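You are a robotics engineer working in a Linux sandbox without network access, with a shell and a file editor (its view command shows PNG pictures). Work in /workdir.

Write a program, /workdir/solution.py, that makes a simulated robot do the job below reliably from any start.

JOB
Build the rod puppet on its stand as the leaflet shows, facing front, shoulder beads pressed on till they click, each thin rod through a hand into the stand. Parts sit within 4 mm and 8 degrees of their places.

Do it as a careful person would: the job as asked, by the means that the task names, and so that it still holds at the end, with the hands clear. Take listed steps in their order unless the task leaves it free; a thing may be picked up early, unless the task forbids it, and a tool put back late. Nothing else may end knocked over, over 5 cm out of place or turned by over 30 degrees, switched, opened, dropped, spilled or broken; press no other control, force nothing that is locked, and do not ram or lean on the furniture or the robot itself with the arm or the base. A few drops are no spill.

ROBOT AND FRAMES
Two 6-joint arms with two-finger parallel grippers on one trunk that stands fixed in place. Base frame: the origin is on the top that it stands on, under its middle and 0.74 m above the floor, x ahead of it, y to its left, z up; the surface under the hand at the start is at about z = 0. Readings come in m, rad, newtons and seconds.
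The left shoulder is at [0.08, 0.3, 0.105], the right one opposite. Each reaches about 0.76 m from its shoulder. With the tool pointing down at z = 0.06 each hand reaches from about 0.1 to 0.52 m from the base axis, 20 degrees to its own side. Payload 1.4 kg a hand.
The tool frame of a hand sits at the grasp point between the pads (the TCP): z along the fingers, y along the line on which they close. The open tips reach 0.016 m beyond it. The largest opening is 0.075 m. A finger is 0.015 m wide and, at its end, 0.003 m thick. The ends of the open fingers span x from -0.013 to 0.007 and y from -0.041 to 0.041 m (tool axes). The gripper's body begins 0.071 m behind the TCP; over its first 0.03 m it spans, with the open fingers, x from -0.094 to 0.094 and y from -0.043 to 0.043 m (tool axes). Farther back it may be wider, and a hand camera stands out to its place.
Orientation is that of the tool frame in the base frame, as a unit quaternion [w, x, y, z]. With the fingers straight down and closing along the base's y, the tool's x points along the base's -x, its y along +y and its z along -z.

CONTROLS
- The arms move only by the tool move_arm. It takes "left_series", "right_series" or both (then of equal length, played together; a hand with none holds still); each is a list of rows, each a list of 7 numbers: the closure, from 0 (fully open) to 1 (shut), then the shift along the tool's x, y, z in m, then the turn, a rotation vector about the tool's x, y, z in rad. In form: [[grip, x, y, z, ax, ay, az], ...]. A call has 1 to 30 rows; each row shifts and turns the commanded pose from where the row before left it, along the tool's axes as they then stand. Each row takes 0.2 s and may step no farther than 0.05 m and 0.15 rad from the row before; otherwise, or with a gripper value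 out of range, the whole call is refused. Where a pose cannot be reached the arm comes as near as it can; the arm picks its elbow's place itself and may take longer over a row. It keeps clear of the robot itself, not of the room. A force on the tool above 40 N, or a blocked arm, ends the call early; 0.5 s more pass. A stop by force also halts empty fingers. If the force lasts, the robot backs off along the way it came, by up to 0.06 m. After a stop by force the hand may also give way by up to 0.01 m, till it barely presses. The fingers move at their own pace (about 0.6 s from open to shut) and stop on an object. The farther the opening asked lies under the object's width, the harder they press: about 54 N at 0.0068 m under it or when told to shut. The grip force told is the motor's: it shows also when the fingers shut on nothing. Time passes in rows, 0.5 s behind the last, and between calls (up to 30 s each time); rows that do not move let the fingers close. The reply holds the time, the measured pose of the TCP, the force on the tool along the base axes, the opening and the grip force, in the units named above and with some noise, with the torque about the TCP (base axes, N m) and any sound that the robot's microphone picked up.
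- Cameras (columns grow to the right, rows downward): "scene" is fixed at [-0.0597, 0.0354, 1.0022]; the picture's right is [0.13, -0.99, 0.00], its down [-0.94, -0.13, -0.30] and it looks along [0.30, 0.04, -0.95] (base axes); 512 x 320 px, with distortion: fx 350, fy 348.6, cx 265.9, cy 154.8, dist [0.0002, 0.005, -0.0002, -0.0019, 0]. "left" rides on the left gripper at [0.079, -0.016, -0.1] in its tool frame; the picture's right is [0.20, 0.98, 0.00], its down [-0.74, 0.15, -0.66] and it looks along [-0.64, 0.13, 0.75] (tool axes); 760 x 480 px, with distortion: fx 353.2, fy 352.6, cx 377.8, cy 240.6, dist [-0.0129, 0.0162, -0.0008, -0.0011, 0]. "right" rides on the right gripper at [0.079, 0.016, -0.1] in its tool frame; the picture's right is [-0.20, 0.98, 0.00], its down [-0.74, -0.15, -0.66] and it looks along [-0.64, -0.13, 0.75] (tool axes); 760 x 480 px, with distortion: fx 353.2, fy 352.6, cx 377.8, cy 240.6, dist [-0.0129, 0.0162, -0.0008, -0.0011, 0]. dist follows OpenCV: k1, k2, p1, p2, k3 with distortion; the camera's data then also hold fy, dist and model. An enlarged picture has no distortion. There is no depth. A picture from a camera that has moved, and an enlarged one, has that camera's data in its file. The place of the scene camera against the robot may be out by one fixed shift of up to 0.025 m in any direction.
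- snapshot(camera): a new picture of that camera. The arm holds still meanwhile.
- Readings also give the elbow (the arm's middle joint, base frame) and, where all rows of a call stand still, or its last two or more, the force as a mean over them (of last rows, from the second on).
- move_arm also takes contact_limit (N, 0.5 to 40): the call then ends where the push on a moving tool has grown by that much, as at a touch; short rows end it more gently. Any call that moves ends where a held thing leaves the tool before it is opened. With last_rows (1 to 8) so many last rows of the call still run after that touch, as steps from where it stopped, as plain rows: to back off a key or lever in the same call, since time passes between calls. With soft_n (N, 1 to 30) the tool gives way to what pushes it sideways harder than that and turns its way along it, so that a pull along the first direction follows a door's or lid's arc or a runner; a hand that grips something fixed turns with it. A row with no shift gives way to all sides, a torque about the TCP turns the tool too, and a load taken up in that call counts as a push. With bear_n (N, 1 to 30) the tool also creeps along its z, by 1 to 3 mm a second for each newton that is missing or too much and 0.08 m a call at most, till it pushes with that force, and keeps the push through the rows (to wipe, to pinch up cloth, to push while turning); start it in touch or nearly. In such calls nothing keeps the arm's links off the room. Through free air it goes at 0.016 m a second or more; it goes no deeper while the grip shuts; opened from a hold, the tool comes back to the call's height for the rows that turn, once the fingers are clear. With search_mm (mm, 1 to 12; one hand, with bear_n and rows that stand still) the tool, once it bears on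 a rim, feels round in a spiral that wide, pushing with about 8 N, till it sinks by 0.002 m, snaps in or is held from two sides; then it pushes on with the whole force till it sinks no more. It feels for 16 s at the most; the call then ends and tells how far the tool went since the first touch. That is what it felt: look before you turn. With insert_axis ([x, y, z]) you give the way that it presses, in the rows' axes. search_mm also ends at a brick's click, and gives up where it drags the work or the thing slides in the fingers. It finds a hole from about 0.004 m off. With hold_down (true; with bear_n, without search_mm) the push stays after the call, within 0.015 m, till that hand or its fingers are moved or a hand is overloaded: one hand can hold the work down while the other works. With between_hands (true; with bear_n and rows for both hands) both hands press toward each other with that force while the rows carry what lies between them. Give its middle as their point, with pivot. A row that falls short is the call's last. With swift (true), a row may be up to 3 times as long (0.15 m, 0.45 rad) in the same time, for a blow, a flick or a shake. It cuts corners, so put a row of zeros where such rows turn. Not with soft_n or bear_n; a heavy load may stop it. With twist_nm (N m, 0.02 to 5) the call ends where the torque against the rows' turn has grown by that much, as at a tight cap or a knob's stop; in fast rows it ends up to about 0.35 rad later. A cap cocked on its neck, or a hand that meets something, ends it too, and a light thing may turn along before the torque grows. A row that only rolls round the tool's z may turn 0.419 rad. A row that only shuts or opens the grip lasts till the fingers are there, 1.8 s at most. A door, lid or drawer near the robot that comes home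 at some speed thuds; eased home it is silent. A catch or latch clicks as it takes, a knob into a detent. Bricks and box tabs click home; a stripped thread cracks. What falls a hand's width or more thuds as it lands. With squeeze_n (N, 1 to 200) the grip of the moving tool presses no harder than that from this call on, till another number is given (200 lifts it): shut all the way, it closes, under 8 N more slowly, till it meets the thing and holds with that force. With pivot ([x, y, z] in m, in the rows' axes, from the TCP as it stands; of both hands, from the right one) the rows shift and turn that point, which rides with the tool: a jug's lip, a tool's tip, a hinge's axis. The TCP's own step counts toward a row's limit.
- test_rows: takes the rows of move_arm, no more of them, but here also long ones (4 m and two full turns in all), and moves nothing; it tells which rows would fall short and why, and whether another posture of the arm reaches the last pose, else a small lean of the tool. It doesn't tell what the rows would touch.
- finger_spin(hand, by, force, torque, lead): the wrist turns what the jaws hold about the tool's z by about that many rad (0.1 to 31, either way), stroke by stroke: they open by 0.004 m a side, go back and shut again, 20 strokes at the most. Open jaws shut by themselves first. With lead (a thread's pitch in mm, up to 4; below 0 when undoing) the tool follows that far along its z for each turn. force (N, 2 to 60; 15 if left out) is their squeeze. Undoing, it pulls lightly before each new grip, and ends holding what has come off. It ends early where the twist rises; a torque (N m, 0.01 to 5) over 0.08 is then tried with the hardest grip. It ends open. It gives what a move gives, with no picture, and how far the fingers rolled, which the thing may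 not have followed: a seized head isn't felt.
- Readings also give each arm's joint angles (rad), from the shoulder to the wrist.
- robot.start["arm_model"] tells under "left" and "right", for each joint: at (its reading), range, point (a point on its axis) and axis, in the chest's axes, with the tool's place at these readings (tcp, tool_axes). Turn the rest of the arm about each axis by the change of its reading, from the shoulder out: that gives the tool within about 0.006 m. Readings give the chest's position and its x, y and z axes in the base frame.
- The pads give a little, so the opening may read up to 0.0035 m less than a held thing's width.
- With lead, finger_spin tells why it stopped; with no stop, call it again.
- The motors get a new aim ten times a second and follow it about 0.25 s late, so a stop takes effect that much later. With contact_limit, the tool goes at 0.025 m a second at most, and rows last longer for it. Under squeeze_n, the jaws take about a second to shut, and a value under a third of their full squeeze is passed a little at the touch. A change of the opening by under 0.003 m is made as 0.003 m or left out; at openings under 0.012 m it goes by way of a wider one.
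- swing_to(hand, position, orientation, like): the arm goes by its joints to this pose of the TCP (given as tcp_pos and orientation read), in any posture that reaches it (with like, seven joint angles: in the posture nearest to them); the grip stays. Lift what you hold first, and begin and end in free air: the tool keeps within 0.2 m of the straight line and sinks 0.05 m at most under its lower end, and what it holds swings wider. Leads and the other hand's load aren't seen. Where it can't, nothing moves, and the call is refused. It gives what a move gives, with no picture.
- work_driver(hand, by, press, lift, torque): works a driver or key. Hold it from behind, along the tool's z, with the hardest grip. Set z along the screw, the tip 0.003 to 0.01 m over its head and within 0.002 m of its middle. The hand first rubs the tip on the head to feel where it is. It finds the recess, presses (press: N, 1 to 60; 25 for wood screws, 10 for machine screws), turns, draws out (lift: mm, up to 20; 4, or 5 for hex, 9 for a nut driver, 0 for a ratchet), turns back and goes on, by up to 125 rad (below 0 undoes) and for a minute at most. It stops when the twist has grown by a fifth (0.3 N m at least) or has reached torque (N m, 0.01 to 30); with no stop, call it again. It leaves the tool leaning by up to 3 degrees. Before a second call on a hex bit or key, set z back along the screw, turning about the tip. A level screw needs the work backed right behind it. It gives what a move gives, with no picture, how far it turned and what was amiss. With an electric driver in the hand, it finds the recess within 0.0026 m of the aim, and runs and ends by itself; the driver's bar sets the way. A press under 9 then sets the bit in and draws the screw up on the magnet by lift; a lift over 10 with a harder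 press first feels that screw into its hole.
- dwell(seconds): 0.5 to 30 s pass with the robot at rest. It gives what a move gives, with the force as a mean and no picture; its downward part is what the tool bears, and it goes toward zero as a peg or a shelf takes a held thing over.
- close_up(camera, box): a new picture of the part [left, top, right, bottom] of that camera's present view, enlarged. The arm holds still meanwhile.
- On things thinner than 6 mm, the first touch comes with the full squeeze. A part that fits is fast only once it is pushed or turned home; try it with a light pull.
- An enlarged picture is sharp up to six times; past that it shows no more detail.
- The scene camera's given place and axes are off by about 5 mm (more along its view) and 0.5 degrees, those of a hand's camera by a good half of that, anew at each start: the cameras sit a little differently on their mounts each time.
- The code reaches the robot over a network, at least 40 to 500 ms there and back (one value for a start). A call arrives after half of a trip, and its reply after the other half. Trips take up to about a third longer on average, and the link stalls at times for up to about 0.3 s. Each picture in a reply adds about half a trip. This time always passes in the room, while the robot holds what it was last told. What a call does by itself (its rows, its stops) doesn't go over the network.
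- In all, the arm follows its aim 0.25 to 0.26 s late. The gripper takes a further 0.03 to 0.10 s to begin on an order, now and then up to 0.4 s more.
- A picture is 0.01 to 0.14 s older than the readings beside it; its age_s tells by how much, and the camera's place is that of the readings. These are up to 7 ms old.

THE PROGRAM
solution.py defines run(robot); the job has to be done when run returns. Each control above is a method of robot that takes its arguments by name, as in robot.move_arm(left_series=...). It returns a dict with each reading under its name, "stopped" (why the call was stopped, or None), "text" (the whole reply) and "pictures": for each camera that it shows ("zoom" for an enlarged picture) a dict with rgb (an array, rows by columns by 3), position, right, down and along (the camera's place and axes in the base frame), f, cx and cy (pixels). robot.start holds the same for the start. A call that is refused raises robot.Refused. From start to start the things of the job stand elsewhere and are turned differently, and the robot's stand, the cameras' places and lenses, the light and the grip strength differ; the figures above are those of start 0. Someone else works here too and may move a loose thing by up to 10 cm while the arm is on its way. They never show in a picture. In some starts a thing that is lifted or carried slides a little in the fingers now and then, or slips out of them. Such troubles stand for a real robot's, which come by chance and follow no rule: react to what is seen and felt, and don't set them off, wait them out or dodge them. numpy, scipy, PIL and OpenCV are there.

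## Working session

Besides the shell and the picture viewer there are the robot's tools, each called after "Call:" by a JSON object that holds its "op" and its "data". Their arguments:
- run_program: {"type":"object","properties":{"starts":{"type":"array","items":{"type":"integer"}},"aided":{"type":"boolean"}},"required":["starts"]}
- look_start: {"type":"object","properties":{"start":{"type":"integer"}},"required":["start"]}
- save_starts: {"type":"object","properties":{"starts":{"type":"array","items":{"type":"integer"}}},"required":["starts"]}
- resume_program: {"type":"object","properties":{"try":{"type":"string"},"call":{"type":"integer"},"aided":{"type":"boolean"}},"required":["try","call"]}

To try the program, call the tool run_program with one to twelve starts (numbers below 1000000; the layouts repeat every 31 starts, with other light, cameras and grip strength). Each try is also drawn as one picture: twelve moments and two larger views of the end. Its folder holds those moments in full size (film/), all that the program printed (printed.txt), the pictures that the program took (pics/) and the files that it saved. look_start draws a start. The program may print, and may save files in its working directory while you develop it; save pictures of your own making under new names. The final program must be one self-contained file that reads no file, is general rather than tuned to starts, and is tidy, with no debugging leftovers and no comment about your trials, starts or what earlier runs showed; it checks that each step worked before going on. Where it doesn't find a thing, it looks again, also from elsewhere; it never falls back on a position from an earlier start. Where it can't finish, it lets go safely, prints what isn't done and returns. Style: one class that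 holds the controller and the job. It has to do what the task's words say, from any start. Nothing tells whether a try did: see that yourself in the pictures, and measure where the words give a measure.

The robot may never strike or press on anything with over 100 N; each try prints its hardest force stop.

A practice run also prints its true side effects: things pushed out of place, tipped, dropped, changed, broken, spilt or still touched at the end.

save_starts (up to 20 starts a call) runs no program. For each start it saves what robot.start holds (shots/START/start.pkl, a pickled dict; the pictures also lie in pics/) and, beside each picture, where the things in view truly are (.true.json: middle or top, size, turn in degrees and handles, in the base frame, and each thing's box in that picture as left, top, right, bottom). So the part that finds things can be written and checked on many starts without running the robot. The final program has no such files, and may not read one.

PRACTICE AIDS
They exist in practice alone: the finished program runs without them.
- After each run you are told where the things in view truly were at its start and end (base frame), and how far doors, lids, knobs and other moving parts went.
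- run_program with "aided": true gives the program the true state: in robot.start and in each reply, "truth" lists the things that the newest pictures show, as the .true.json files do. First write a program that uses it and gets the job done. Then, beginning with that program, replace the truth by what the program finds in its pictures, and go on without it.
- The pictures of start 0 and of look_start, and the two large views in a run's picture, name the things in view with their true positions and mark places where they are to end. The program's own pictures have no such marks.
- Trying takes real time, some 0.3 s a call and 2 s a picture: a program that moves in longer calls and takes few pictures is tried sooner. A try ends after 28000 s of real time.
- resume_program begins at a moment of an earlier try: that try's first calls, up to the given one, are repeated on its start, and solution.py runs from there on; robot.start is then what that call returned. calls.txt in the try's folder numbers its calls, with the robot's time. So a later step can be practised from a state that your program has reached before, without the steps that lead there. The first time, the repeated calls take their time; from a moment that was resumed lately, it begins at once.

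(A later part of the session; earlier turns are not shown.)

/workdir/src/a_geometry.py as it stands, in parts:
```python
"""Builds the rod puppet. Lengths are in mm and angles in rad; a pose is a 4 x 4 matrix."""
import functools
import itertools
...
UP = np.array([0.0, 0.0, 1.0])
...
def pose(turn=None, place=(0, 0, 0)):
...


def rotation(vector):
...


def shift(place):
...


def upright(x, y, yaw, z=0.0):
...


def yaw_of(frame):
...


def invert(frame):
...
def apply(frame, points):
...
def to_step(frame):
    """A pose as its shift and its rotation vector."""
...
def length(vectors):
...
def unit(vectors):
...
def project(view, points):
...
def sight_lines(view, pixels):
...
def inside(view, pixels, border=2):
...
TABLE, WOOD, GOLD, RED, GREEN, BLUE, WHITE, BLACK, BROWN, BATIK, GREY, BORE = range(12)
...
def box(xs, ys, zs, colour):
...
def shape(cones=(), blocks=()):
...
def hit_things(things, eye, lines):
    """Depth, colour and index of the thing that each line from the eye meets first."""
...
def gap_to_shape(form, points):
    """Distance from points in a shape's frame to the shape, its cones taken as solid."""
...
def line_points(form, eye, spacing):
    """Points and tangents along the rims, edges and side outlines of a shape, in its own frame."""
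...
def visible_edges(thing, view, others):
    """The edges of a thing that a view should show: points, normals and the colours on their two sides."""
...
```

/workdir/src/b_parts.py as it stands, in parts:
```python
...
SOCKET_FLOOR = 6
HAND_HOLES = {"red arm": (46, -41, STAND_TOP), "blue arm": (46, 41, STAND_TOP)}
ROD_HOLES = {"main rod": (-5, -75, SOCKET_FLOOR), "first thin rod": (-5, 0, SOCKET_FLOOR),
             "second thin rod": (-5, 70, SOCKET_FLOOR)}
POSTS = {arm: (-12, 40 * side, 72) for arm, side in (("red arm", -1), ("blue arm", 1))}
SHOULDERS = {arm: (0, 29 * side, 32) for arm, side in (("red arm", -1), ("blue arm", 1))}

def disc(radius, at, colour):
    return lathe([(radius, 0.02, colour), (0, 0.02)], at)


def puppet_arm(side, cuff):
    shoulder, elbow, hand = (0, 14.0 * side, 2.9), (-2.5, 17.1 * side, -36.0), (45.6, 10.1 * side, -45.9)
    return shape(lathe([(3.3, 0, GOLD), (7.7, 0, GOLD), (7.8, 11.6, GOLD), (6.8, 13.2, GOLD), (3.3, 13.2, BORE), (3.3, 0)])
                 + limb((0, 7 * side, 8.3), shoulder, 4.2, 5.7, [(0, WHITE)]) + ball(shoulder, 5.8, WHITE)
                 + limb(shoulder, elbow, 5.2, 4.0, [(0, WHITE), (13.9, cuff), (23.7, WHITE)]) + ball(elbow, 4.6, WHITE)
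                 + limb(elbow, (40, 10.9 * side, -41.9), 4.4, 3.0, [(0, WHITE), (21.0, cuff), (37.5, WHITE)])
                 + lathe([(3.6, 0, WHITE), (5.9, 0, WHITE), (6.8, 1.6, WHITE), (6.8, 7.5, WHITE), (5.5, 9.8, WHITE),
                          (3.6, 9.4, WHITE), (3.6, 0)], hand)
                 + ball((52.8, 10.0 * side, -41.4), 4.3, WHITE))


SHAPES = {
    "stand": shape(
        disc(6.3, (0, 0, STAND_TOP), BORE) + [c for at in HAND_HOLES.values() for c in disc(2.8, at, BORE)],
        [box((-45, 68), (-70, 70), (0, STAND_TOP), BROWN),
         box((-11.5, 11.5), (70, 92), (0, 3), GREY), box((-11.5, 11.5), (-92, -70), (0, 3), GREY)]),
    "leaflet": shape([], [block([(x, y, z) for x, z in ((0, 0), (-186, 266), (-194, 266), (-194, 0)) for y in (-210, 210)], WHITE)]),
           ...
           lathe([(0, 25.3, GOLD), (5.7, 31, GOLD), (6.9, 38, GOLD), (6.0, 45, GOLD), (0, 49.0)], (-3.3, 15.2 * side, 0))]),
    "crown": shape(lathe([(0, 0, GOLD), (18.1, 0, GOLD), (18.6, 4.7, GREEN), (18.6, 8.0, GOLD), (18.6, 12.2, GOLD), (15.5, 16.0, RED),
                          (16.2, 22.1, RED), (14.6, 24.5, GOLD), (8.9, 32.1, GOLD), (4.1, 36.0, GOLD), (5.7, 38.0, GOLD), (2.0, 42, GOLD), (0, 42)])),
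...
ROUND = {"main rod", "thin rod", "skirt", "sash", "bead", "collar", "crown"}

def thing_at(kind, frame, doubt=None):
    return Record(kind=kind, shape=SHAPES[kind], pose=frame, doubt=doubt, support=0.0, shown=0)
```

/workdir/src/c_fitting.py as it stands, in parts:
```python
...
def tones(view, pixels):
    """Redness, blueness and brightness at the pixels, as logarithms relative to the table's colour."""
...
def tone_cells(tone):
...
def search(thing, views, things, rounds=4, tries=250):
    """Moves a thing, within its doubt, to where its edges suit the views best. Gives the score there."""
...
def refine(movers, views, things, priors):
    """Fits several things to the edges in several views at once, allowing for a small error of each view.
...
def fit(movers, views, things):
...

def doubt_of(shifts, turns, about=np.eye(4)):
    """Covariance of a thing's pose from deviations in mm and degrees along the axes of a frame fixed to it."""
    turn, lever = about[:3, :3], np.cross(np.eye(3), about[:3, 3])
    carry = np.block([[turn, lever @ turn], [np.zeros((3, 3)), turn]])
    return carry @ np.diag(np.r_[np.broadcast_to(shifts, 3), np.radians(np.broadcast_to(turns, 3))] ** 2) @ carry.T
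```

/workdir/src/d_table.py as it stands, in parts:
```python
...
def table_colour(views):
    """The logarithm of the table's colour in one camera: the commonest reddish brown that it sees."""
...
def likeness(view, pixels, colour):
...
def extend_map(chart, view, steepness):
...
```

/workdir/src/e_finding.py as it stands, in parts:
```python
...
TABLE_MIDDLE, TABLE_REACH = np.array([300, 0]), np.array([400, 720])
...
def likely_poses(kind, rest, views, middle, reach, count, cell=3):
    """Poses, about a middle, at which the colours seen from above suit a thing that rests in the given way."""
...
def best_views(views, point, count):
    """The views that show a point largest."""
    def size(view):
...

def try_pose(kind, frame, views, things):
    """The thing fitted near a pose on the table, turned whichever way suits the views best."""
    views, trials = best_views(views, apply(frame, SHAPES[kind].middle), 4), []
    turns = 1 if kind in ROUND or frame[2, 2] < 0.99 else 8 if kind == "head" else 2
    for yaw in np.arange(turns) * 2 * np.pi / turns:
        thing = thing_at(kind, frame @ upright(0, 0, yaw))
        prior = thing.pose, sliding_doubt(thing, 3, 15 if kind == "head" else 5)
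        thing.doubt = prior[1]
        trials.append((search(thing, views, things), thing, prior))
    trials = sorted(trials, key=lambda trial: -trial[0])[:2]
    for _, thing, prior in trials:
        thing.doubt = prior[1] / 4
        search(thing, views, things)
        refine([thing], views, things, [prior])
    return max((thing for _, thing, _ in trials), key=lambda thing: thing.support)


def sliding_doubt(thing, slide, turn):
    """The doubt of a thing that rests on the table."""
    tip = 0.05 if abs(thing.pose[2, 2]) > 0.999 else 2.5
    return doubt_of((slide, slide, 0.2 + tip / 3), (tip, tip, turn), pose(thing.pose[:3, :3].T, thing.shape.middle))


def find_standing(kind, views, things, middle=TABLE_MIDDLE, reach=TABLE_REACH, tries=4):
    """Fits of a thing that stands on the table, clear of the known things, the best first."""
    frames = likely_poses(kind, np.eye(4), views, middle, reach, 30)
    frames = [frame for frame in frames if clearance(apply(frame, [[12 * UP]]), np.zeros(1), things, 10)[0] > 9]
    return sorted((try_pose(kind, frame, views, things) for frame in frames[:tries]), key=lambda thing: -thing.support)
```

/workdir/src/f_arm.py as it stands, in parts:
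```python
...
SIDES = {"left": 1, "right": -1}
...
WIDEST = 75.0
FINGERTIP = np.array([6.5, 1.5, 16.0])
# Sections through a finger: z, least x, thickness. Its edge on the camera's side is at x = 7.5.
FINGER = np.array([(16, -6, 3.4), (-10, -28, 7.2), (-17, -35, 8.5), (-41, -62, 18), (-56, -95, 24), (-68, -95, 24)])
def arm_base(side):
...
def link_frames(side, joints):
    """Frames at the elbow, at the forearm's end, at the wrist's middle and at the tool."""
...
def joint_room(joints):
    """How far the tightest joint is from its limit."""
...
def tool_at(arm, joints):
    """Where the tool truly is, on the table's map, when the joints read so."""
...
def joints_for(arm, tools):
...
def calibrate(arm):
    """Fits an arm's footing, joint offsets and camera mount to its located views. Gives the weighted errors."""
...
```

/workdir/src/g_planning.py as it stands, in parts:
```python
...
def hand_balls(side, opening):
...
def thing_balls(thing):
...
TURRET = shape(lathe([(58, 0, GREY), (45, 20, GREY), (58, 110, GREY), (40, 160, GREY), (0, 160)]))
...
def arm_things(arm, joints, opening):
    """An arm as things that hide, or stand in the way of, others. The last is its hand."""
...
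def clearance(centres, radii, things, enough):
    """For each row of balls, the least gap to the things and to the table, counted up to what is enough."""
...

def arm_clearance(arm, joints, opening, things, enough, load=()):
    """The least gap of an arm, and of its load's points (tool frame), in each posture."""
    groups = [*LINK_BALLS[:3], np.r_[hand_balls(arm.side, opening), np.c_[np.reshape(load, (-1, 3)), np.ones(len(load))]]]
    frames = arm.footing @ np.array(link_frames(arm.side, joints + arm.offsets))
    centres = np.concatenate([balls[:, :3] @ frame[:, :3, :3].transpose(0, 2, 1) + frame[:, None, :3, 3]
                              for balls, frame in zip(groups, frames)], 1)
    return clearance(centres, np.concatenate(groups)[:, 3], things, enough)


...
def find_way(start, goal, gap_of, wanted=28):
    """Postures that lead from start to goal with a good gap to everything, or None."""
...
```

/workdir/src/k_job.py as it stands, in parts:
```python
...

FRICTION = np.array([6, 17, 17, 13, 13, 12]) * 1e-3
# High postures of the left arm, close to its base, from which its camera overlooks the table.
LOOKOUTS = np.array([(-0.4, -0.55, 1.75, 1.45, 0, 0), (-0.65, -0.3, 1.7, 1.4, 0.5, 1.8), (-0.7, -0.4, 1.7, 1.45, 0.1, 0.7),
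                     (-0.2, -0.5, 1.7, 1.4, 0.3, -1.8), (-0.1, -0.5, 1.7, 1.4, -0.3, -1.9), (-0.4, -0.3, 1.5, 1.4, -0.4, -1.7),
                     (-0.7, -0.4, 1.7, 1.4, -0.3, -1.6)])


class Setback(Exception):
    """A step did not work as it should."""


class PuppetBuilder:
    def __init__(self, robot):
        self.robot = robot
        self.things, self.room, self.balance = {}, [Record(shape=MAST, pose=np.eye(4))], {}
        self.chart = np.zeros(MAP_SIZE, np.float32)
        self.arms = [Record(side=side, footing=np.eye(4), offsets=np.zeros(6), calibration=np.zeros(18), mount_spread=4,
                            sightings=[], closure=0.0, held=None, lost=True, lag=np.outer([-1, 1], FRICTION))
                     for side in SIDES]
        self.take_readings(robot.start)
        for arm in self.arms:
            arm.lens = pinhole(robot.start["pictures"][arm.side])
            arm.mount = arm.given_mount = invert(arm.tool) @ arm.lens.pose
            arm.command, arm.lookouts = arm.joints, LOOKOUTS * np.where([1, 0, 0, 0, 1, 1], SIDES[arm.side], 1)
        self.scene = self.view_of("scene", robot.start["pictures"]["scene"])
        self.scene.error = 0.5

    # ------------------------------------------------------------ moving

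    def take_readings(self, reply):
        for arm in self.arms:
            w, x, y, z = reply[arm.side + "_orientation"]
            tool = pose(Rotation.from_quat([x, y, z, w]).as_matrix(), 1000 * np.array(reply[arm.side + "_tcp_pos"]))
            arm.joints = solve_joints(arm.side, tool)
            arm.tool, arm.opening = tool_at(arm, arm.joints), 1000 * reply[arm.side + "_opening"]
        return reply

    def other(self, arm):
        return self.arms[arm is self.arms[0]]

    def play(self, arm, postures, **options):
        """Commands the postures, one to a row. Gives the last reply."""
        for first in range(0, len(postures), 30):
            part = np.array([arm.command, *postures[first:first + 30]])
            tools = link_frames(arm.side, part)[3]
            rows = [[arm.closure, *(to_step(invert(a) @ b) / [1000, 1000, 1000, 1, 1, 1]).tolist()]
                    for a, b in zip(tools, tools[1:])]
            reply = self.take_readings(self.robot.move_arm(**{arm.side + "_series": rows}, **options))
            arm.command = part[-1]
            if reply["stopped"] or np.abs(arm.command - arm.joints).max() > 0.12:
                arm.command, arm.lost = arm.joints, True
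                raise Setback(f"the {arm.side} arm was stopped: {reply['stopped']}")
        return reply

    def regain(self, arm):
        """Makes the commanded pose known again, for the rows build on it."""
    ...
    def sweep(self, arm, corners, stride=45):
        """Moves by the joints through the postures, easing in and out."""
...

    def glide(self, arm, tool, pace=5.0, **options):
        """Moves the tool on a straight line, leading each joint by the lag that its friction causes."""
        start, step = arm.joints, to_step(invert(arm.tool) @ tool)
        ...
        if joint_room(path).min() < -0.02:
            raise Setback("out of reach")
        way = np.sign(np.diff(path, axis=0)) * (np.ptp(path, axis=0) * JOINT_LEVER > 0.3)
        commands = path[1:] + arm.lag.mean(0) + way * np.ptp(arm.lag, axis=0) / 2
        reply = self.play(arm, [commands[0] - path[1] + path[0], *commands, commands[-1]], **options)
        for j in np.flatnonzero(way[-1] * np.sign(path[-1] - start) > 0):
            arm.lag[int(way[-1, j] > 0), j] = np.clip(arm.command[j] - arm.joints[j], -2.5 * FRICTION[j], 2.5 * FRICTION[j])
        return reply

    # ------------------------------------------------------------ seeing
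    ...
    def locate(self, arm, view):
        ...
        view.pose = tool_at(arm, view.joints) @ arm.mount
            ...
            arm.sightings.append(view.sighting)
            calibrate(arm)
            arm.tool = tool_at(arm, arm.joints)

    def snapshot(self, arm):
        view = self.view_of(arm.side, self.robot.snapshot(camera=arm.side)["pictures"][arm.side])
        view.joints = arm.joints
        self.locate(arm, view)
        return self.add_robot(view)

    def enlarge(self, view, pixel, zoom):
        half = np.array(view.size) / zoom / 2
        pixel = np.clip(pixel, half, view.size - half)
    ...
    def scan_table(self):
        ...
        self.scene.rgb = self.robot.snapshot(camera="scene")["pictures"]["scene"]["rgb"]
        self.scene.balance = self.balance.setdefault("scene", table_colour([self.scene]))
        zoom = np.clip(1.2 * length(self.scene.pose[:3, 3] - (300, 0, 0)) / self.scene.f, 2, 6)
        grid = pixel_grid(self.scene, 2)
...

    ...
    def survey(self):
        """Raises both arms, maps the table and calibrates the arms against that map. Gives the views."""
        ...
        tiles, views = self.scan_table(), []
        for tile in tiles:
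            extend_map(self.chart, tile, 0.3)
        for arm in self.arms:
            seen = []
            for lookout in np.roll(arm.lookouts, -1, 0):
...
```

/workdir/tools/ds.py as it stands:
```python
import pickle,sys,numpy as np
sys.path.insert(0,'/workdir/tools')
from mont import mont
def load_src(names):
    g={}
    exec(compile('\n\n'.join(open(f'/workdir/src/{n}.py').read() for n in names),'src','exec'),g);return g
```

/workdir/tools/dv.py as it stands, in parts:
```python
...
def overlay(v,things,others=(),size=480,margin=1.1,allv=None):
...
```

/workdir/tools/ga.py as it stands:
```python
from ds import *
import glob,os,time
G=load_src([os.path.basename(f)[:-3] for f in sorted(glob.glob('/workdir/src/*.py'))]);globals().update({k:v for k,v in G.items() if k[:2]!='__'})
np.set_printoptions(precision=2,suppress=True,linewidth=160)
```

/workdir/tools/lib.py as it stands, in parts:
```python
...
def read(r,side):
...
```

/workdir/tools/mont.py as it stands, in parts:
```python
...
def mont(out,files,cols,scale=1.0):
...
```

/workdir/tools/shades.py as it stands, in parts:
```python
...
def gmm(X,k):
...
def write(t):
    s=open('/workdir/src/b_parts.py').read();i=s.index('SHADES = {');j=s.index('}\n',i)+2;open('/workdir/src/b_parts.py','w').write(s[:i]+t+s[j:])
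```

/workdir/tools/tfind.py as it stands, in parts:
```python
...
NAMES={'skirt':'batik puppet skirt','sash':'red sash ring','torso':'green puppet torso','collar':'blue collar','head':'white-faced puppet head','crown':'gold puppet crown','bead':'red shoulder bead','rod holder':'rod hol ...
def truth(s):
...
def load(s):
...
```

```bash
cd /workdir && python - <<'E'
s=open('src/k_job.py').read()
s=s.replace('''        for tile in tiles:
            extend_map(self.chart, tile, 0.3)
        for arm in self.arms:
            seen = []''','''        self.balance["scene"] = table_colour(tiles)
        for tile in tiles:
            tile.balance = self.balance["scene"]
            extend_map(self.chart, tile, 0.3)
        for arm in self.arms:
            seen = []''')
s=s.replace('''        self.scene.balance = self.balance.setdefault("scene", table_colour([self.scene]))
''','')
open('src/k_job.py','w').write(s)
E
cat > tools/ref.py <<'E'
from tfind import *
EXTRA={0:[('arm holder',145,-146,-64)],2:[('collar',204,17,0)],3:[('bead',312,-246,0)],4:[('skirt',239,214,0)],5:[('bead',512,-416,0)],6:[('bead',288,-197,0)],8:[('arm holder',180,-153,-75)],10:[('bead',154,-428,0)],13:[('collar',286,385,0)]}
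for s in map(int,sys.argv[1:]):
    b,V=load(s)
    tl=[v for v in V if v.camera=='scene'];b.balance['scene']=table_colour(tl)
    for v in tl: v.balance=b.balance['scene']
    pickle.dump((vars(b),V),open(f'/workdir/tmp/survey{s}.pkl','wb'))
    T=[(k,t['centre'][0]*1000,t['centre'][1]*1000,t['yaw']) for t in truth(s) for k,n in NAMES.items() if n==t['name']]+EXTRA.get(s,[])
    A=[];B=[]
    for k in('torso','sash','crown'):
        f=find_standing(k,V,[],tries=2)[0];t=[t for t in T if t[0]==k][0];A.append(t[1]+1j*t[2]);B.append(f.pose[0,3]+1j*f.pose[1,3])
    A+=[60+300j,60-300j];B+=[complex(*apply(a.footing,arm_base(a.side)*[1,1,0])[:2]) for a in b.arms]
    w=np.array([1,1,1,.3,.3]);c=np.linalg.lstsq(np.c_[A,np.ones(5)]*w[:,None],np.array(B)*w)[0]
    th=find_standing('stand',V,[],np.array([350,0]),np.array([200,400]),2)[:1];out=''
    for k,x,y,yaw in T:
        p=c[0]*(x+1j*y)+c[1];t=thing_at(k,upright(p.real,p.imag,np.radians(yaw-90)+np.angle(c[0])))
        vs=best_views(V,apply(t.pose,t.shape.middle),6);t.doubt=sliding_doubt(t,3,1.5);fit([t],vs,th);th.append(t)
        out+=' %s %.1f/%d'%(k[:5],abs(complex(*t.pose[:2,3])-p),100*t.support)
        for n,at in (ROD_HOLES if k=='rod holder' else POSTS if k=='arm holder' else {}).items():
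            u=thing_at(n if n in SHAPES else 'thin rod',t.pose@shift(at),doubt_of(.7,(2,2,2)));fit([u],best_views(V,apply(u.pose,u.shape.middle),6),th);th.append(u);out+=' (%d)'%(100*u.support)
    print(s,'%.4f'%abs(c[0]),out,flush=True)
    S=[[] for _ in range(12)]
    for v in V:
        for t in th:
            m=apply(t.pose,t.shape.middle);sc=v.f/length(m-v.pose[:3,3])
            if sc<0.75 or not inside(v,project(v,m)): continue
            px=project(v,m)+np.random.default_rng(0).uniform(-1,1,(250,2))*t.shape.radius*sc;px=px[inside(v,px)]
            r=[hit_things([t]+[o for o in th if o is not t]+v.robot,v.pose[:3,3],sight_lines(v,px+d)) for d in 1.6*np.array([[1,0],[-.5,.87],[-.5,-.87]])]
            ok=np.all([(x[2]==0)&(x[1]==r[0][1]) for x in r],0)
            if ok.any():
                tn=tones(v,px[ok][None])[0]
                for col in set(r[0][1][ok]): S[col].append((t.kind,tn[r[0][1][ok]==col]))
    pickle.dump((th,S),open(f'/workdir/tmp/things{s}.pkl','wb'))
E
export OPENBLAS_NUM_THREADS=1; (python tools/ref.py 0 1 2 3 4 5 > tmp/o1 2>&1 &  python tools/ref.py 6 7 8 9 10 13 > tmp/o2 2>&1; wait); cat tmp/o1 tmp/o2
cat > tmp/t.py <<'E'
import sys;sys.path.insert(0,'/workdir/tools')
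from dv import overlay
from tfind import *
ims=[]
for s in (3,10,6):
    b,V=load(s);th,_=pickle.load(open(f'/workdir/tmp/things{s}.pkl','rb'))
    for k in('crown','arm holder','rod holder'):
        t=[t for t in th if t.kind==k][0]
        ims+=[overlay(v,[t],th,250,1.2) for v in best_views(V,apply(t.pose,t.shape.middle),2)]
mont('/workdir/tmp/m.png',ims,6)
E
python tmp/t.py
```

```text
0 1.0106  skirt 1.2/59 sash 0.7/80 torso 0.5/57 colla 0.3/64 head 1.8/62 crown 0.4/30 bead 2.4/18 bead 2.8/28 rod h 3.0/60 (72) (68) (65) arm h 1.9/60 (65) (66)
1 1.0066  skirt 0.7/62 sash 0.9/80 torso 0.5/57 colla 0.8/64 head 2.4/65 crown 0.3/28 bead 1.7/35 bead 0.0/0 arm h 1.9/64 (70) (0) rod h 2.0/61 (70) (76) (61)
2 1.0065  skirt 0.6/57 sash 0.3/70 torso 0.4/58 head 3.2/56 crown 0.4/26 bead 0.0/0 bead 2.4/64 arm h 0.8/50 (64) (46) rod h 0.2/60 (67) (70) (68) colla 0.9/67
3 1.0133  skirt 0.3/58 sash 1.0/82 torso 0.5/54 colla 1.4/60 head 1.7/57 crown 0.4/31 rod h 3.0/63 (70) (75) (69) arm h 1.7/62 (66) (72) bead 2.6/30
4 1.0124  sash 1.4/78 torso 1.0/60 colla 1.2/65 head 3.1/58 crown 1.1/31 rod h 3.1/62 (75) (73) (67) arm h 2.8/58 (70) (75) skirt 0.3/72
5 1.0104  skirt 0.2/58 sash 0.3/72 torso 0.6/58 colla 1.2/57 head 1.9/58 crown 0.5/25 bead 2.0/50 arm h 1.6/61 (64) (67) rod h 1.1/65 (72) (65) (65) bead 1.7/49
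6 1.0104  skirt 0.7/62 sash 1.2/71 torso 0.7/55 colla 0.9/68 head 2.6/61 crown 1.1/23 rod h 2.4/60 (75) (68) (71) arm h 2.2/61 (53) (63) bead 2.6/24
7 1.0265  skirt 0.3/55 sash 1.2/79 torso 0.8/51 colla 0.9/58 head 1.1/63 crown 0.6/23 rod h 3.3/54 (69) (67) (70) arm h 3.0/60 (69) (68)
8 1.0199  skirt 1.6/54 sash 1.6/72 torso 0.5/59 colla 0.7/62 head 1.0/52 crown 0.8/33 bead 2.3/23 bead 2.9/25 rod h 2.2/58 (72) (71) (69) arm h 2.4/58 (68) (66)
9 1.0091  skirt 0.2/55 sash 0.4/73 torso 0.6/54 colla 0.7/63 head 2.7/63 crown 0.2/24 bead 1.9/57 bead 1.2/56 arm h 0.9/61 (73) (78) rod h 0.9/62 (68) (66) (67)
10 1.0133  skirt 1.6/54 sash 1.0/77 torso 0.8/61 colla 1.5/66 head 3.8/60 crown 0.2/26 bead 2.6/71 rod h 0.9/57 (66) (68) (62) arm h 2.0/56 (71) (82) bead 2.3/42
13 1.0163  skirt 0.4/62 sash 1.0/67 torso 0.2/48 head 2.7/68 crown 0.7/27 bead 2.8/28 bead 2.5/19 rod h 1.2/53 (71) (70) (70) arm h 1.1/54 (65) (68) colla 1.6/52
```

View /workdir/tmp/m.png

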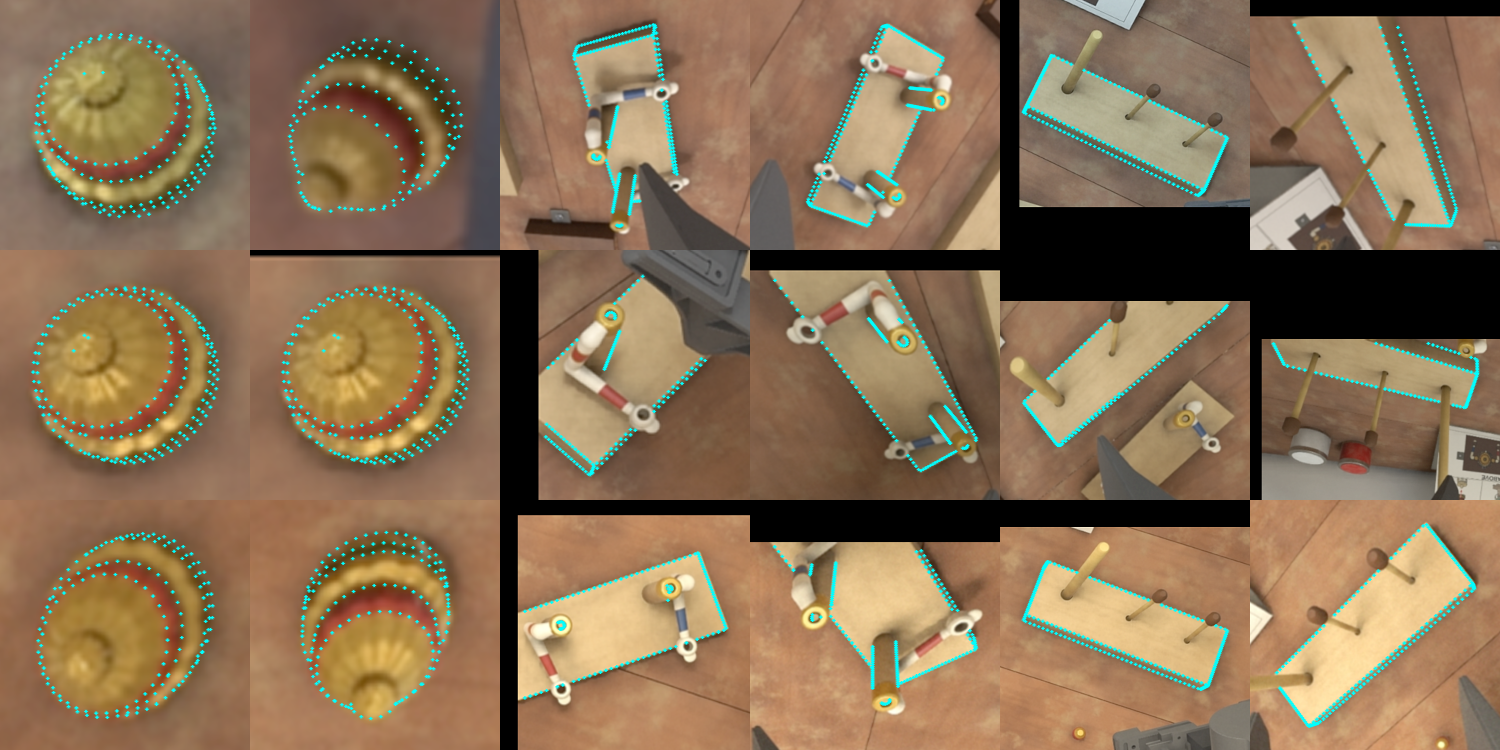

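```bash
cd /workdir && cat > tmp/t.py <<'E'
import sys;sys.path.insert(0,'/workdir/tools')
from tfind import *
import shades
SS=[0,1,2,3,4,5,6,7,8,9,10,13]
S=[{} for _ in range(12)]
for s in SS:
    for c,L in enumerate(pickle.load(open(f'/workdir/tmp/things{s}.pkl','rb'))[1]):
        for k,t in L: S[c].setdefault(k,[]).append(t)
for c in range(12):
    for k,L in S[c].items():
        X=np.concatenate(L)
        if len(X)<30: continue
        lk=LIKENESS[c,tone_cells(X)]
        w,mu,sd=shades.gmm(X,3)
        print(shades.NAMES[c],k,len(X),'lik %.2f tab %.2f'%(lk.mean(),LIKENESS[0,tone_cells(X)].mean()),*(['%.2f'%a+str(np.r_[m,d]) for a,m,d in zip(w,mu,sd)] if lk.mean()<0.85 or 'hold' in k else []))
for s in SS:
    b,V=load(s);th,_=pickle.load(open(f'/workdir/tmp/things{s}.pkl','rb'));o=''
    for k in('stand','rod holder','arm holder','skirt','bead'):
        P=likely_poses(k,np.eye(4),V,TABLE_MIDDLE,TABLE_REACH,60)
        for t in th:
            if t.kind==k:
                d=np.array([length(p[:2,3]-t.pose[:2,3]) for p in P]);o+=' %s #%d d%d'%(k[:5],d.argmin(),d.min())
    print(s,o)
E
OPENBLAS_NUM_THREADS=1 python tmp/t.py
```

```text
WOOD skirt 702 lik 0.98 tab 0.01
WOOD head 235 lik 0.96 tab 0.00
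WOOD main rod 626 lik 0.97 tab 0.00
WOOD arm holder 2425 lik 0.98 tab 0.07 0.07[-0.07 -0.14 -0.18  0.03  0.05  0.21] 0.24[-0.14 -0.06  0.11  0.03  0.04  0.19] 0.69[-0.18 -0.03  0.49  0.02  0.03  0.12]
WOOD torso 159 lik 0.94 tab 0.00
WOOD rod holder 3156 lik 0.99 tab 0.05 0.11[-0.07 -0.12 -0.2   0.03  0.04  0.14] 0.06[-0.15 -0.07  0.33  0.03  0.03  0.12] 0.82[-0.18 -0.05  0.55  0.02  0.03  0.1 ]
WOOD thin rod 291 lik 0.94 tab 0.00
GOLD collar 4826 lik 0.98 tab 0.00
GOLD head 2619 lik 0.94 tab 0.00
GOLD red arm 324 lik 0.92 tab 0.00
GOLD torso 209 lik 0.90 tab 0.00
GOLD bead 1547 lik 0.97 tab 0.00
GOLD blue arm 240 lik 0.93 tab 0.00
GOLD crown 1781 lik 0.95 tab 0.00
RED sash 8079 lik 0.90 tab 0.00
RED red arm 153 lik 0.92 tab 0.00
RED bead 281 lik 0.85 tab 0.00 0.36[ 0.59 -0.03 -1.09  0.05  0.06  0.2 ] 0.47[ 0.45 -0.05 -0.83  0.05  0.11  0.14] 0.17[ 0.36 -0.12 -0.64  0.06  0.1   0.14]
RED crown 122 lik 0.87 tab 0.00
GREEN torso 2159 lik 0.75 tab 0.00 0.14[-0.29 -0.25 -0.23  0.12  0.11  0.46] 0.50[-0.65 -0.11 -0.35  0.14  0.05  0.29] 0.36[-0.69  0.04  0.19  0.08  0.06  0.2 ]
BLUE collar 247 lik 0.90 tab 0.00
BLUE blue arm 90 lik 0.95 tab 0.00
WHITE head 396 lik 0.94 tab 0.03
WHITE red arm 626 lik 0.92 tab 0.01
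WHITE blue arm 370 lik 0.94 tab 0.01
BLACK head 404 lik 0.75 tab 0.01 0.21[ 0.11  0.12 -0.74  0.14  0.14  0.27] 0.42[-0.09  0.11 -1.14  0.06  0.08  0.24] 0.37[-0.21  0.22 -0.88  0.05  0.05  0.33]
BROWN stand 10138 lik 0.96 tab 0.80
BROWN thin rod 323 lik 0.98 tab 0.50
BATIK skirt 2047 lik 0.74 tab 0.32 0.29[ 0.09 -0.16 -0.62  0.05  0.07  0.19] 0.30[-0.06  0.   -0.27  0.05  0.05  0.17] 0.40[-0.17  0.1   0.18  0.04  0.04  0.19]
GREY stand 309 lik 0.91 tab 0.00
BORE stand 74 lik 0.66 tab 0.01 0.29[ 0.1   0.04 -1.81  0.08  0.07  0.16] 0.52[ 0.14 -0.12 -1.6   0.05  0.08  0.21] 0.19[-0.14  0.15 -0.58  0.05  0.05  0.19]
BORE skirt 109 lik 0.98 tab 0.02
BORE collar 185 lik 0.96 tab 0.01
BORE torso 164 lik 0.68 tab 0.00 0.11[-0.09 -0.14 -0.84  0.06  0.07  0.14] 0.51[-0.58 -0.16 -1.18  0.21  0.08  0.26] 0.37[-0.88 -0.18 -1.14  0.08  0.07  0.23]
0  stand #0 d0 rod h #1 d6 arm h #0 d0 skirt #0 d0 bead #0 d3 bead #1 d1
1  stand #0 d3 rod h #2 d17 arm h #1 d4 skirt #0 d0 bead #0 d3 bead #33 d93
2  stand #1 d1 rod h #5 d30 arm h #5 d12 skirt #2 d1 bead #1 d66 bead #0 d5
3  stand #1 d3 rod h #2 d5 arm h #0 d2 skirt #4 d4 bead #1 d2
4  stand #1 d2 rod h #4 d7 arm h #0 d3 skirt #2 d2
5  stand #0 d0 rod h #0 d4 arm h #0 d3 skirt #0 d1 bead #1 d3 bead #4 d3
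6  stand #0 d0 rod h #3 d0 arm h #0 d2 skirt #0 d5 bead #3 d1
7  stand #1 d2 rod h #1 d12 arm h #1 d1 skirt #1 d2
8  stand #0 d0 rod h #3 d12 arm h #1 d2 skirt #1 d1 bead #0 d1 bead #2 d1
9  stand #0 d1 rod h #1 d6 arm h #0 d3 skirt #0 d2 bead #1 d3 bead #8 d5
10  stand #0 d3 rod h #5 d9 arm h #0 d2 skirt #5 d5 bead #0 d3 bead #1 d0
13  stand #2 d0 rod h #3 d9 arm h #0 d1 skirt #0 d0 bead #0 d2 bead #1 d1
```

```bash
cd /workdir && cat > tmp/t.py <<'E'
import sys;sys.path.insert(0,'/workdir/tools')
from dv import overlay
from tfind import *
A=[];B=[]
for s in (0,4,7):
    for i,z,g,T,q0,qg,q,c,f in pickle.load(open(f'/workdir/runs/008_start{s}/glide.pkl','rb')):
        T=link_frames('left',q)[3];Ts=link_frames('left',q+1e-6*np.eye(6))[3]
        J=np.c_[(Ts[:,:3,3]-T[:3,3])/1000,Rotation.from_matrix(Ts[:,:3,:3]@T[:3,:3].T).as_rotvec()].T/1e-6
        A.append(-np.linalg.inv(J.T)[:3]*(c-q));B.append(f)
    a,b=np.concatenate(A),np.concatenate(B);k=np.linalg.lstsq(a,b)[0];print(k,(a@k-b).std(),b.std());A=[];B=[]
ims=[]
for s in [0,1,2,3,4,5,6,7,8,9,10,13]:
    b,V=load(s);th,_=pickle.load(open(f'/workdir/tmp/things{s}.pkl','rb'))
    l=thing_at('leaflet',th[0].pose@shift([-188,0,0]));l.doubt=sliding_doubt(l,4,1);vs=best_views(V,l.pose[:3,3],6);fit([l],vs,th)
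    t=[t for t in th if t.kind=='torso'][0];r=[]
    for v in best_views(V,apply(t.pose,t.shape.middle),8):
        e=apply(invert(t.pose),v.pose[:3,3]);d=unit(e-[0,0,30]);sg=np.sign(d[0])
        if abs(d[0])<.25: continue
        P=apply(t.pose,[[(sg*13.5,y,z) for y in range(-8,9,2) for z in range(16,45,2)]]);px=project(v,P)
        r.append('%+d:%d/%d'%(100*d[0],100*likeness(v,px,GOLD).mean(),100*likeness(v,px,GREEN).mean()))
        if s in(4,9) and len(r)<5: ims.append(overlay(v,[t],th,200))
    if s in(0,5): ims+=[overlay(v,[l],th,200) for v in vs[2:6]]
    print(s,to_step(invert(th[0].pose)@l.pose)[[0,1,5]],'%.2f'%l.support,*r)
mont('/workdir/tmp/m.png',ims,8)
E
OPENBLAS_NUM_THREADS=1 python tmp/t.py
```

```text
[22.36 30.51 36.35 -1.16  1.18  2.72] 0.8966170487885562 2.753972131535717
[32.25 30.34 36.95 -0.82 -5.06  5.68] 0.8985484815310113 2.6507500579664622
[11.91 32.67 35.74  0.01  6.06 -3.07] 0.8371688719433947 2.550602658398298
0 [-187.72   -1.74    0.  ] 0.49 +41:7/47 +53:17/41 +38:4/38 +47:1/41 +64:9/37 +79:14/36 +71:8/24
1 [-186.61   -7.78   -0.  ] 0.44 +27:3/31 +29:8/26 +74:13/45
2 [-184.97   -2.3     0.02] 0.44 -72:0/99 -34:0/73 -46:0/92 -75:0/98 -35:0/70 -27:0/50
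3 [-188.47   -5.29   -0.  ] 0.52 +46:17/41 +65:5/38 +66:8/17 +73:24/27
4 [-187.51    1.75    0.  ] 0.46 +28:2/45 +28:7/33
5 [-186.14   -2.22   -0.  ] 0.47 -63:0/97 -38:0/72
6 [-188.21   -3.96   -0.  ] 0.38 +29:17/35 +48:9/39 +44:13/30 +76:12/42 +27:5/2 +37:14/13
7 [-189.58   -3.64   -0.  ] 0.44 -30:0/67 -42:0/71 +32:4/3
8 [-188.94   -3.46    0.  ] 0.48 +41:2/54
9 [-184.93   -1.16   -0.  ] 0.44
10 [-188.53  -10.13   -0.  ] 0.50 -43:0/92 -68:0/98 -63:0/98 -87:0/93 -63:0/96 -40:1/63 -54:0/70 -62:0/91
13 [-189.93   -4.91   -0.  ] 0.39 -33:0/62
```

View /workdir/tmp/m.png

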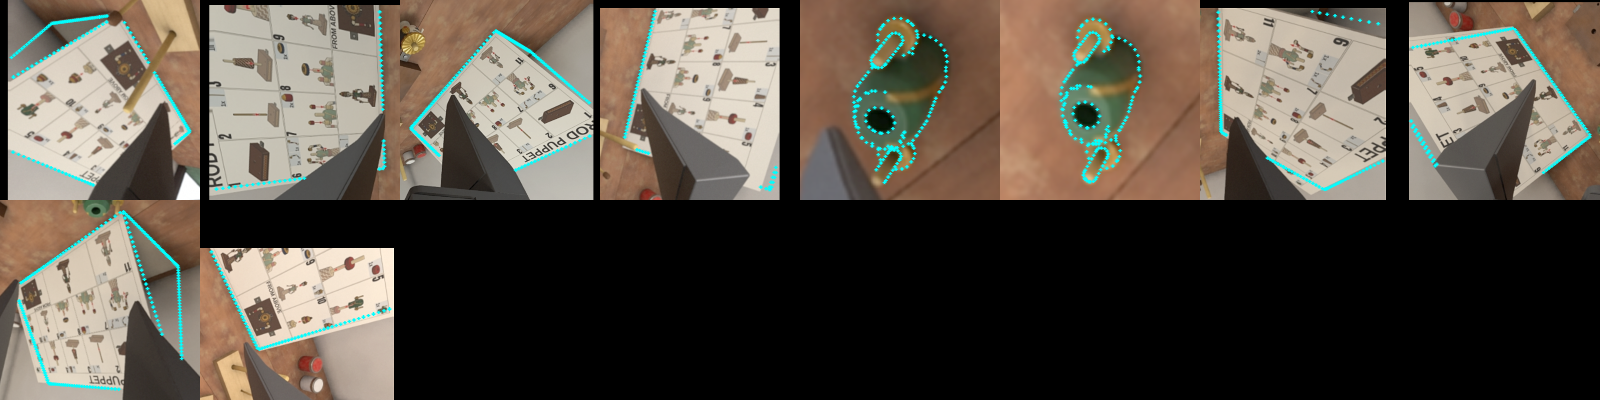

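```bash
cd /workdir && python - <<'E'
def sub(f,a,b):
    s=open(f).read();assert a in s,a;open(f,'w').write(s.replace(a,b,1))
sub('src/b_parts.py','(18.6, 4.7, GREEN), (18.6, 8.0, GOLD), ','')
sub('src/b_parts.py','''hand = (0, 14.0 * side, 2.9), (-2.5, 17.1 * side, -36.0), (45.6, 10.1 * side, -45.9)''','''hand = (0, 14.0 * side, 2.9), (-2.5, 17.1 * side, -36.0), HAND_RING * [1, side, 1] - 9.5 * UP''')
sub('src/b_parts.py','''

def disc(''','''
HAND_RING = np.array([45.6, 10.1, -36.4])


def disc(''')
sub('src/b_parts.py','}\n\nHAND_RING','}\nHAND_RING')
sub('src/b_parts.py','''

def thing_at(''','''
# The walls, and the back of the table with its tins, as seen from the stand, which is screwed to the table.
SURROUNDINGS = [box((-500, -395), (-1500, 700), (0, 1500), WHITE), box((-500, 1000), (595, 700), (0, 1500), WHITE),
                box((-400, -240), (260, 600), (0, 56), WHITE)]
LEAFLET_FOOT = (-187, -3, 0)
WORK_LOW, WORK_HIGH = np.array([-320, -580]), np.array([400, 580])


def step(kind, parent, seat, depth):
    return Record(kind=kind, parent=parent, seat=np.array(seat, float), depth=depth)


# The parts in the leaflet's order: what each goes on, where it sits on that, and how deep it slides to get there.
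STEPS = {
    "main rod": step("main rod", "stand", (0, 0, SOCKET_FLOOR), 20),
    "skirt": step("skirt", "main rod", (0, 0, 20), 170),
    "sash": step("sash", "main rod", (0, 0, 98), 92),
    "torso": step("torso", "main rod", (0, 0, 112), 78),
    "red arm": step("red arm", "torso", SHOULDERS["red arm"], 21.5),
    "blue arm": step("blue arm", "torso", SHOULDERS["blue arm"], 21.5),
    "first bead": step("bead", "torso", SHOULDERS["red arm"] + 13.5 * UP, 8),
    "second bead": step("bead", "torso", SHOULDERS["blue arm"] + 13.5 * UP, 8),
    "collar": step("collar", "main rod", (0, 0, 162), 28),
    "head": step("head", "main rod", (0, 0, 174), 16),
    "crown": step("crown", "head", (0, 0, 60), 12),
    "first thin rod": step("thin rod", "stand", HAND_HOLES["red arm"] - 20 * UP, 20),
    "second thin rod": step("thin rod", "stand", HAND_HOLES["blue arm"] - 20 * UP, 20),
}
THREADED_ARMS = {"first thin rod": "red arm", "second thin rod": "blue arm"}
HOLDERS = {"rod holder": ROD_HOLES, "arm holder": POSTS}


def thing_at(''')
s=open('src/b_parts.py').read().replace('def step(','def seated(').replace(': step(',': seated(');open('src/b_parts.py','w').write(s)

sub('src/c_fitting.py','''def doubt_of(''','''def align(view, thing, things):
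    """Shifts a view sideways until a thing of known pose suits it."""
    doubt = doubt_of((1.6 * view.error, 1.6 * view.error, 0.1), 0.01, pose(thing.pose[:3, :3].T @ view.pose[:3, :3]))
    seen = thing_at(thing.kind, thing.pose, doubt)
    if search(seen, [view], [other for other in things if other is not thing]) > 0.25:
        view.pose = shift(thing.pose[:3, 3] - seen.pose[:3, 3]) @ view.pose


def colour_match(thing, views, things):
    """From 0 to 1, how well the views show a thing's colours where it should be."""
    points = apply(thing.pose, line_points(thing.shape, np.array([500.0, 0, 0]), 5)[0])
    points = points[::len(points) // 150 + 1]
    points = points + 2 * unit(middle_of(thing) - points)
    matches = [np.zeros(3)]
    for view in views:
        pixels, eye = project(view, points), view.pose[:3, 3]
        _, colours, index = hit_things([thing, *things, *view.robot], eye, unit(points - eye))
        matches.append(likeness(view, pixels[None], colours)[0][(index == 0) & inside(view, pixels)])
    return np.concatenate(matches).mean()


def middle_of(thing):
    return apply(thing.pose, thing.shape.middle)


def doubt_of(''')

s=open('src/e_finding.py').read()
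s=s[:s.index('def try_pose')]+'''def sliding_doubt(thing, slide, turn):
    """The doubt of a thing that rests on the table."""
    tip = 0.05 if abs(thing.pose[2, 2]) > 0.999 else 2.5
    return doubt_of((slide, slide, 0.2 + tip / 3), (tip, tip, turn), pose(thing.pose[:3, :3].T, thing.shape.middle))


def contents(holder, names):
    """The named parts, where their holder bears them."""
    return {name: thing_at(STEPS[name].kind, holder.pose @ shift(at), doubt_of(1, 2))
            for name, at in HOLDERS.get(holder.kind, {}).items() if name in names}


def try_pose(kind, frame, views, things, inside_it=()):
    """The thing fitted near a pose on the table, turned whichever way suits the views best, with its merit."""
    views, trials = best_views(views, apply(frame, SHAPES[kind].middle), 5), []
    turns = 1 if kind in ROUND or frame[2, 2] < 0.99 else 8 if kind == "head" else 2
    for yaw in np.arange(turns) * 2 * np.pi / turns:
        thing = thing_at(kind, frame @ upright(0, 0, yaw))
        prior = thing.pose, sliding_doubt(thing, 12 if kind in HOLDERS else 3, 15 if kind == "head" else 5)
        thing.doubt = prior[1]
        trials.append((search(thing, views, things, rounds=5), thing, prior))
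    trials = sorted(trials, key=lambda trial: -trial[0])[:2]
    for _, thing, prior in trials:
        thing.doubt = prior[1] / 4
        search(thing, views, things)
        refine([thing], views, things, [prior])
        parts = list(contents(thing, inside_it).values())
        fit(parts, views, [thing, *things])
        thing.merit = np.mean([t.support for t in [thing, *parts]]) * colour_match(thing, views, things + parts)
        thing.merit *= min(thing.shown / 60, 1)
    return max((thing for _, thing, _ in trials), key=lambda thing: thing.merit)


def chest_mark(torso, views, things):
    """Above zero where the views show the gold V on the side taken for the torso's front, below zero otherwise."""
    total = 0.0
    for view in views:
        eye = view.pose[:3, 3]
        facing = unit(eye - middle_of(torso)) @ torso.pose[:3, 0]
        points = apply(torso.pose, list(itertools.product([13.5 * np.sign(facing)], range(-8, 9, 2), range(18, 43, 2))))
        pixels = project(view, points)
        shown = inside(view, pixels) & (hit_things([torso, *things, *view.robot], eye, unit(points - eye))[2] == 0)
        if abs(facing) > 0.35 and shown.mean() > 0.7 and view.f > 0.7 * length(eye - points[0]):
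            redness = tones(view, pixels[None, shown])[0, :, 0]
            total += facing * np.clip((np.ptp(np.percentile(redness, [15, 92])) - 0.35) / 0.15, -1, 1)
    return total
'''
open('src/e_finding.py','w').write(s)

sub('src/g_planning.py','''def arm_clearance(arm, joints, opening, things, enough, load=()):
    """The least gap of an arm, and of its load's points (tool frame), in each posture."""''','''def arm_clearance(arm, joints, opening, things, enough, load=(), flare=0.0):
    """The least gap of an arm, and of its load's points (tool frame), in each posture.

    With a flare, the arm counts as thicker by that share of the distance from its fingertips."""''')
sub('src/g_planning.py','''    return clearance(centres, np.concatenate(groups)[:, 3], things, enough)''','''    far = np.r_[np.full(centres.shape[1] - len(groups[3]), 200), length(groups[3][:, [0, 2]] - PAD[[0, 2]]) - 10]
    return clearance(centres, np.concatenate(groups)[:, 3] + flare * np.maximum(far, 0), things, enough)''')
sub('src/f_arm.py','# Sections through','PAD = np.array([1.0, 0.0, 9.0])\n# Sections through')
open('src/h_choosing.py','w').write('''# ---------------------------------------------------------------- choosing grips and viewpoints

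# For each kind: the heights at which the pads may hold it, its width there, its height, and by how many
# degrees the line of closing may differ from its x.
HOLDS = {"main rod": ((150, 164, 178), 12, 190, 0), "thin rod": ((118,), 12, 128, 0), "skirt": ((48, 58, 68), 43, 78, 0),
         "sash": ((11.5,), 39, 14, 0), "torso": ((38,), 29, 54, 0), "red arm": ((12.5,), 15.5, 14, 30),
         "blue arm": ((12.5,), 15.5, 14, 30), "bead": ((13,), 14, 15, 0), "collar": ((11,), 34, 12, 0),
         "head": ((71.5,), 10, 72, 90), "crown": ((11.5,), 37, 42, 0)}
SPINS = np.array([upright(0, 0, yaw) for yaw in np.radians(np.arange(0, 360, 10))])
HOVER = 22


def grip_width(kind):
    return HOLDS[kind][1]


def approach_height(kind):
    return max(HOLDS[kind][2] - HOLDS[kind][0][0] + 30, 40)


@functools.cache
def grips(kind):
    """The tool poses, in a thing's frame, with which a hand may hold it, and how awkward each is."""
    heights, width, _, leeway = HOLDS[kind]
    spins = {0} if kind in ROUND else {(half + turn) % 360 for half in (90, 270) for turn in range(-leeway, leeway + 1, 15)}
    balls = np.concatenate([hand_balls(side, width + 8) for side in SIDES])
    margins = balls[:, 3] + 0.08 * (PAD[2] - balls[:, 2])
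    tools, costs = [], []
    for height, spin, tilt in itertools.product(heights, sorted(spins), range(-72, 37, 6)):
        tool = upright(0, 0, np.radians(spin), height) @ pose(rotation([0, -np.radians(tilt), 0]) * [1, -1, -1], (0, 0, 0))
        tool = tool @ shift(-PAD)
        if (gap_to_shape(SHAPES[kind], apply(tool, balls[:, :3])) - margins).min() > 0.5:
            tools.append(tool)
            costs.append((tilt / 60) ** 2 + (leeway == 30) * 2 * np.cos(np.radians(spin)) ** 2)
    return np.array(tools), np.array(costs)


def stroke_costs(arm, tools, rise, opening, things):
    """How awkward it is to move the tool straight up from each pose and back; infinite where that cannot be done."""
    poses = tools.reshape(-1, 4, 4)
    joints = np.array([joints_for(arm, shift(height * UP) @ poses) for height in np.linspace(0, rise, 2 + int(rise / 45))])
    room = joint_room(joints).min(0)
    far = length(poses[:, :2, 3] - arm_base(arm.side)[:2])
    costs = np.where(room > 0.07, 0.25 / np.clip(room, 0.07, 0.5) + (far / 450) ** 2, np.inf)
    for postures, flare, price in [*((postures, 0.04, np.inf) for postures in joints), (joints[0], 0.12, 1.5)]:
        left = np.flatnonzero(np.isfinite(costs))
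        for some in np.array_split(left, len(left) // 300 + 1):
            costs[some] += np.where(arm_clearance(arm, postures[some], opening, things, 2, flare=flare) > 0.7, 0, price)
    return costs.reshape(tools.shape[:-2])


def best_strokes(arm, kind, frames, tools, rise, opening, things):
    """For a thing in each of some poses, held with each grip: the least cost, and its pose spun to give that."""
    spun = np.asarray(frames)[:, None] @ (SPINS if kind in ROUND else SPINS[:1])
    level = np.abs((spun[:, :, None] @ tools)[..., 2, 1]) < 0.12
    costs = np.full(level.shape, np.inf)
    costs[level] = stroke_costs(arm, (spun[:, :, None] @ tools)[level], rise, opening, things)
    return Record(costs=costs.min(1), poses=spun[np.arange(len(spun))[:, None], costs.argmin(1)])


def viewpoints(arm, point, things, steepness, chance, count=5000):
    """Postures, well clear of the things, in which an arm's camera faces a point. The nearest come first."""
    back = chance.normal(size=(count, 3))
    back[:, 2] = steepness * np.abs(back[:, 2])
    along, distance = -unit(back), np.sort(chance.uniform(140, 520, count))
    right = unit(np.cross(along, chance.normal(size=(count, 3))))
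    cameras = np.tile(np.eye(4), (count, 1, 1))
    aside = rotation(chance.uniform((-0.36, -0.4, 0), (0, 0.4, 0), (count, 3)))
    cameras[:, :3, :3] = np.stack([right, np.cross(along, right), along], -1) @ aside
    cameras[:, :3, 3] = point - along * distance[:, None]
    joints = joints_for(arm, cameras @ invert(arm.mount))
    joints = joints[joint_room(joints) > 0.12]
    return joints[arm_clearance(arm, joints, WIDEST, things, 46) > 45]


def edge_knowledge(thing, view, things, point, reach):
    """The inverse covariance of a thing's place, as its edges near a point would give it in a view."""
    edges = visible_edges(thing, view, [other for other in [*things, *view.robot] if other is not thing])
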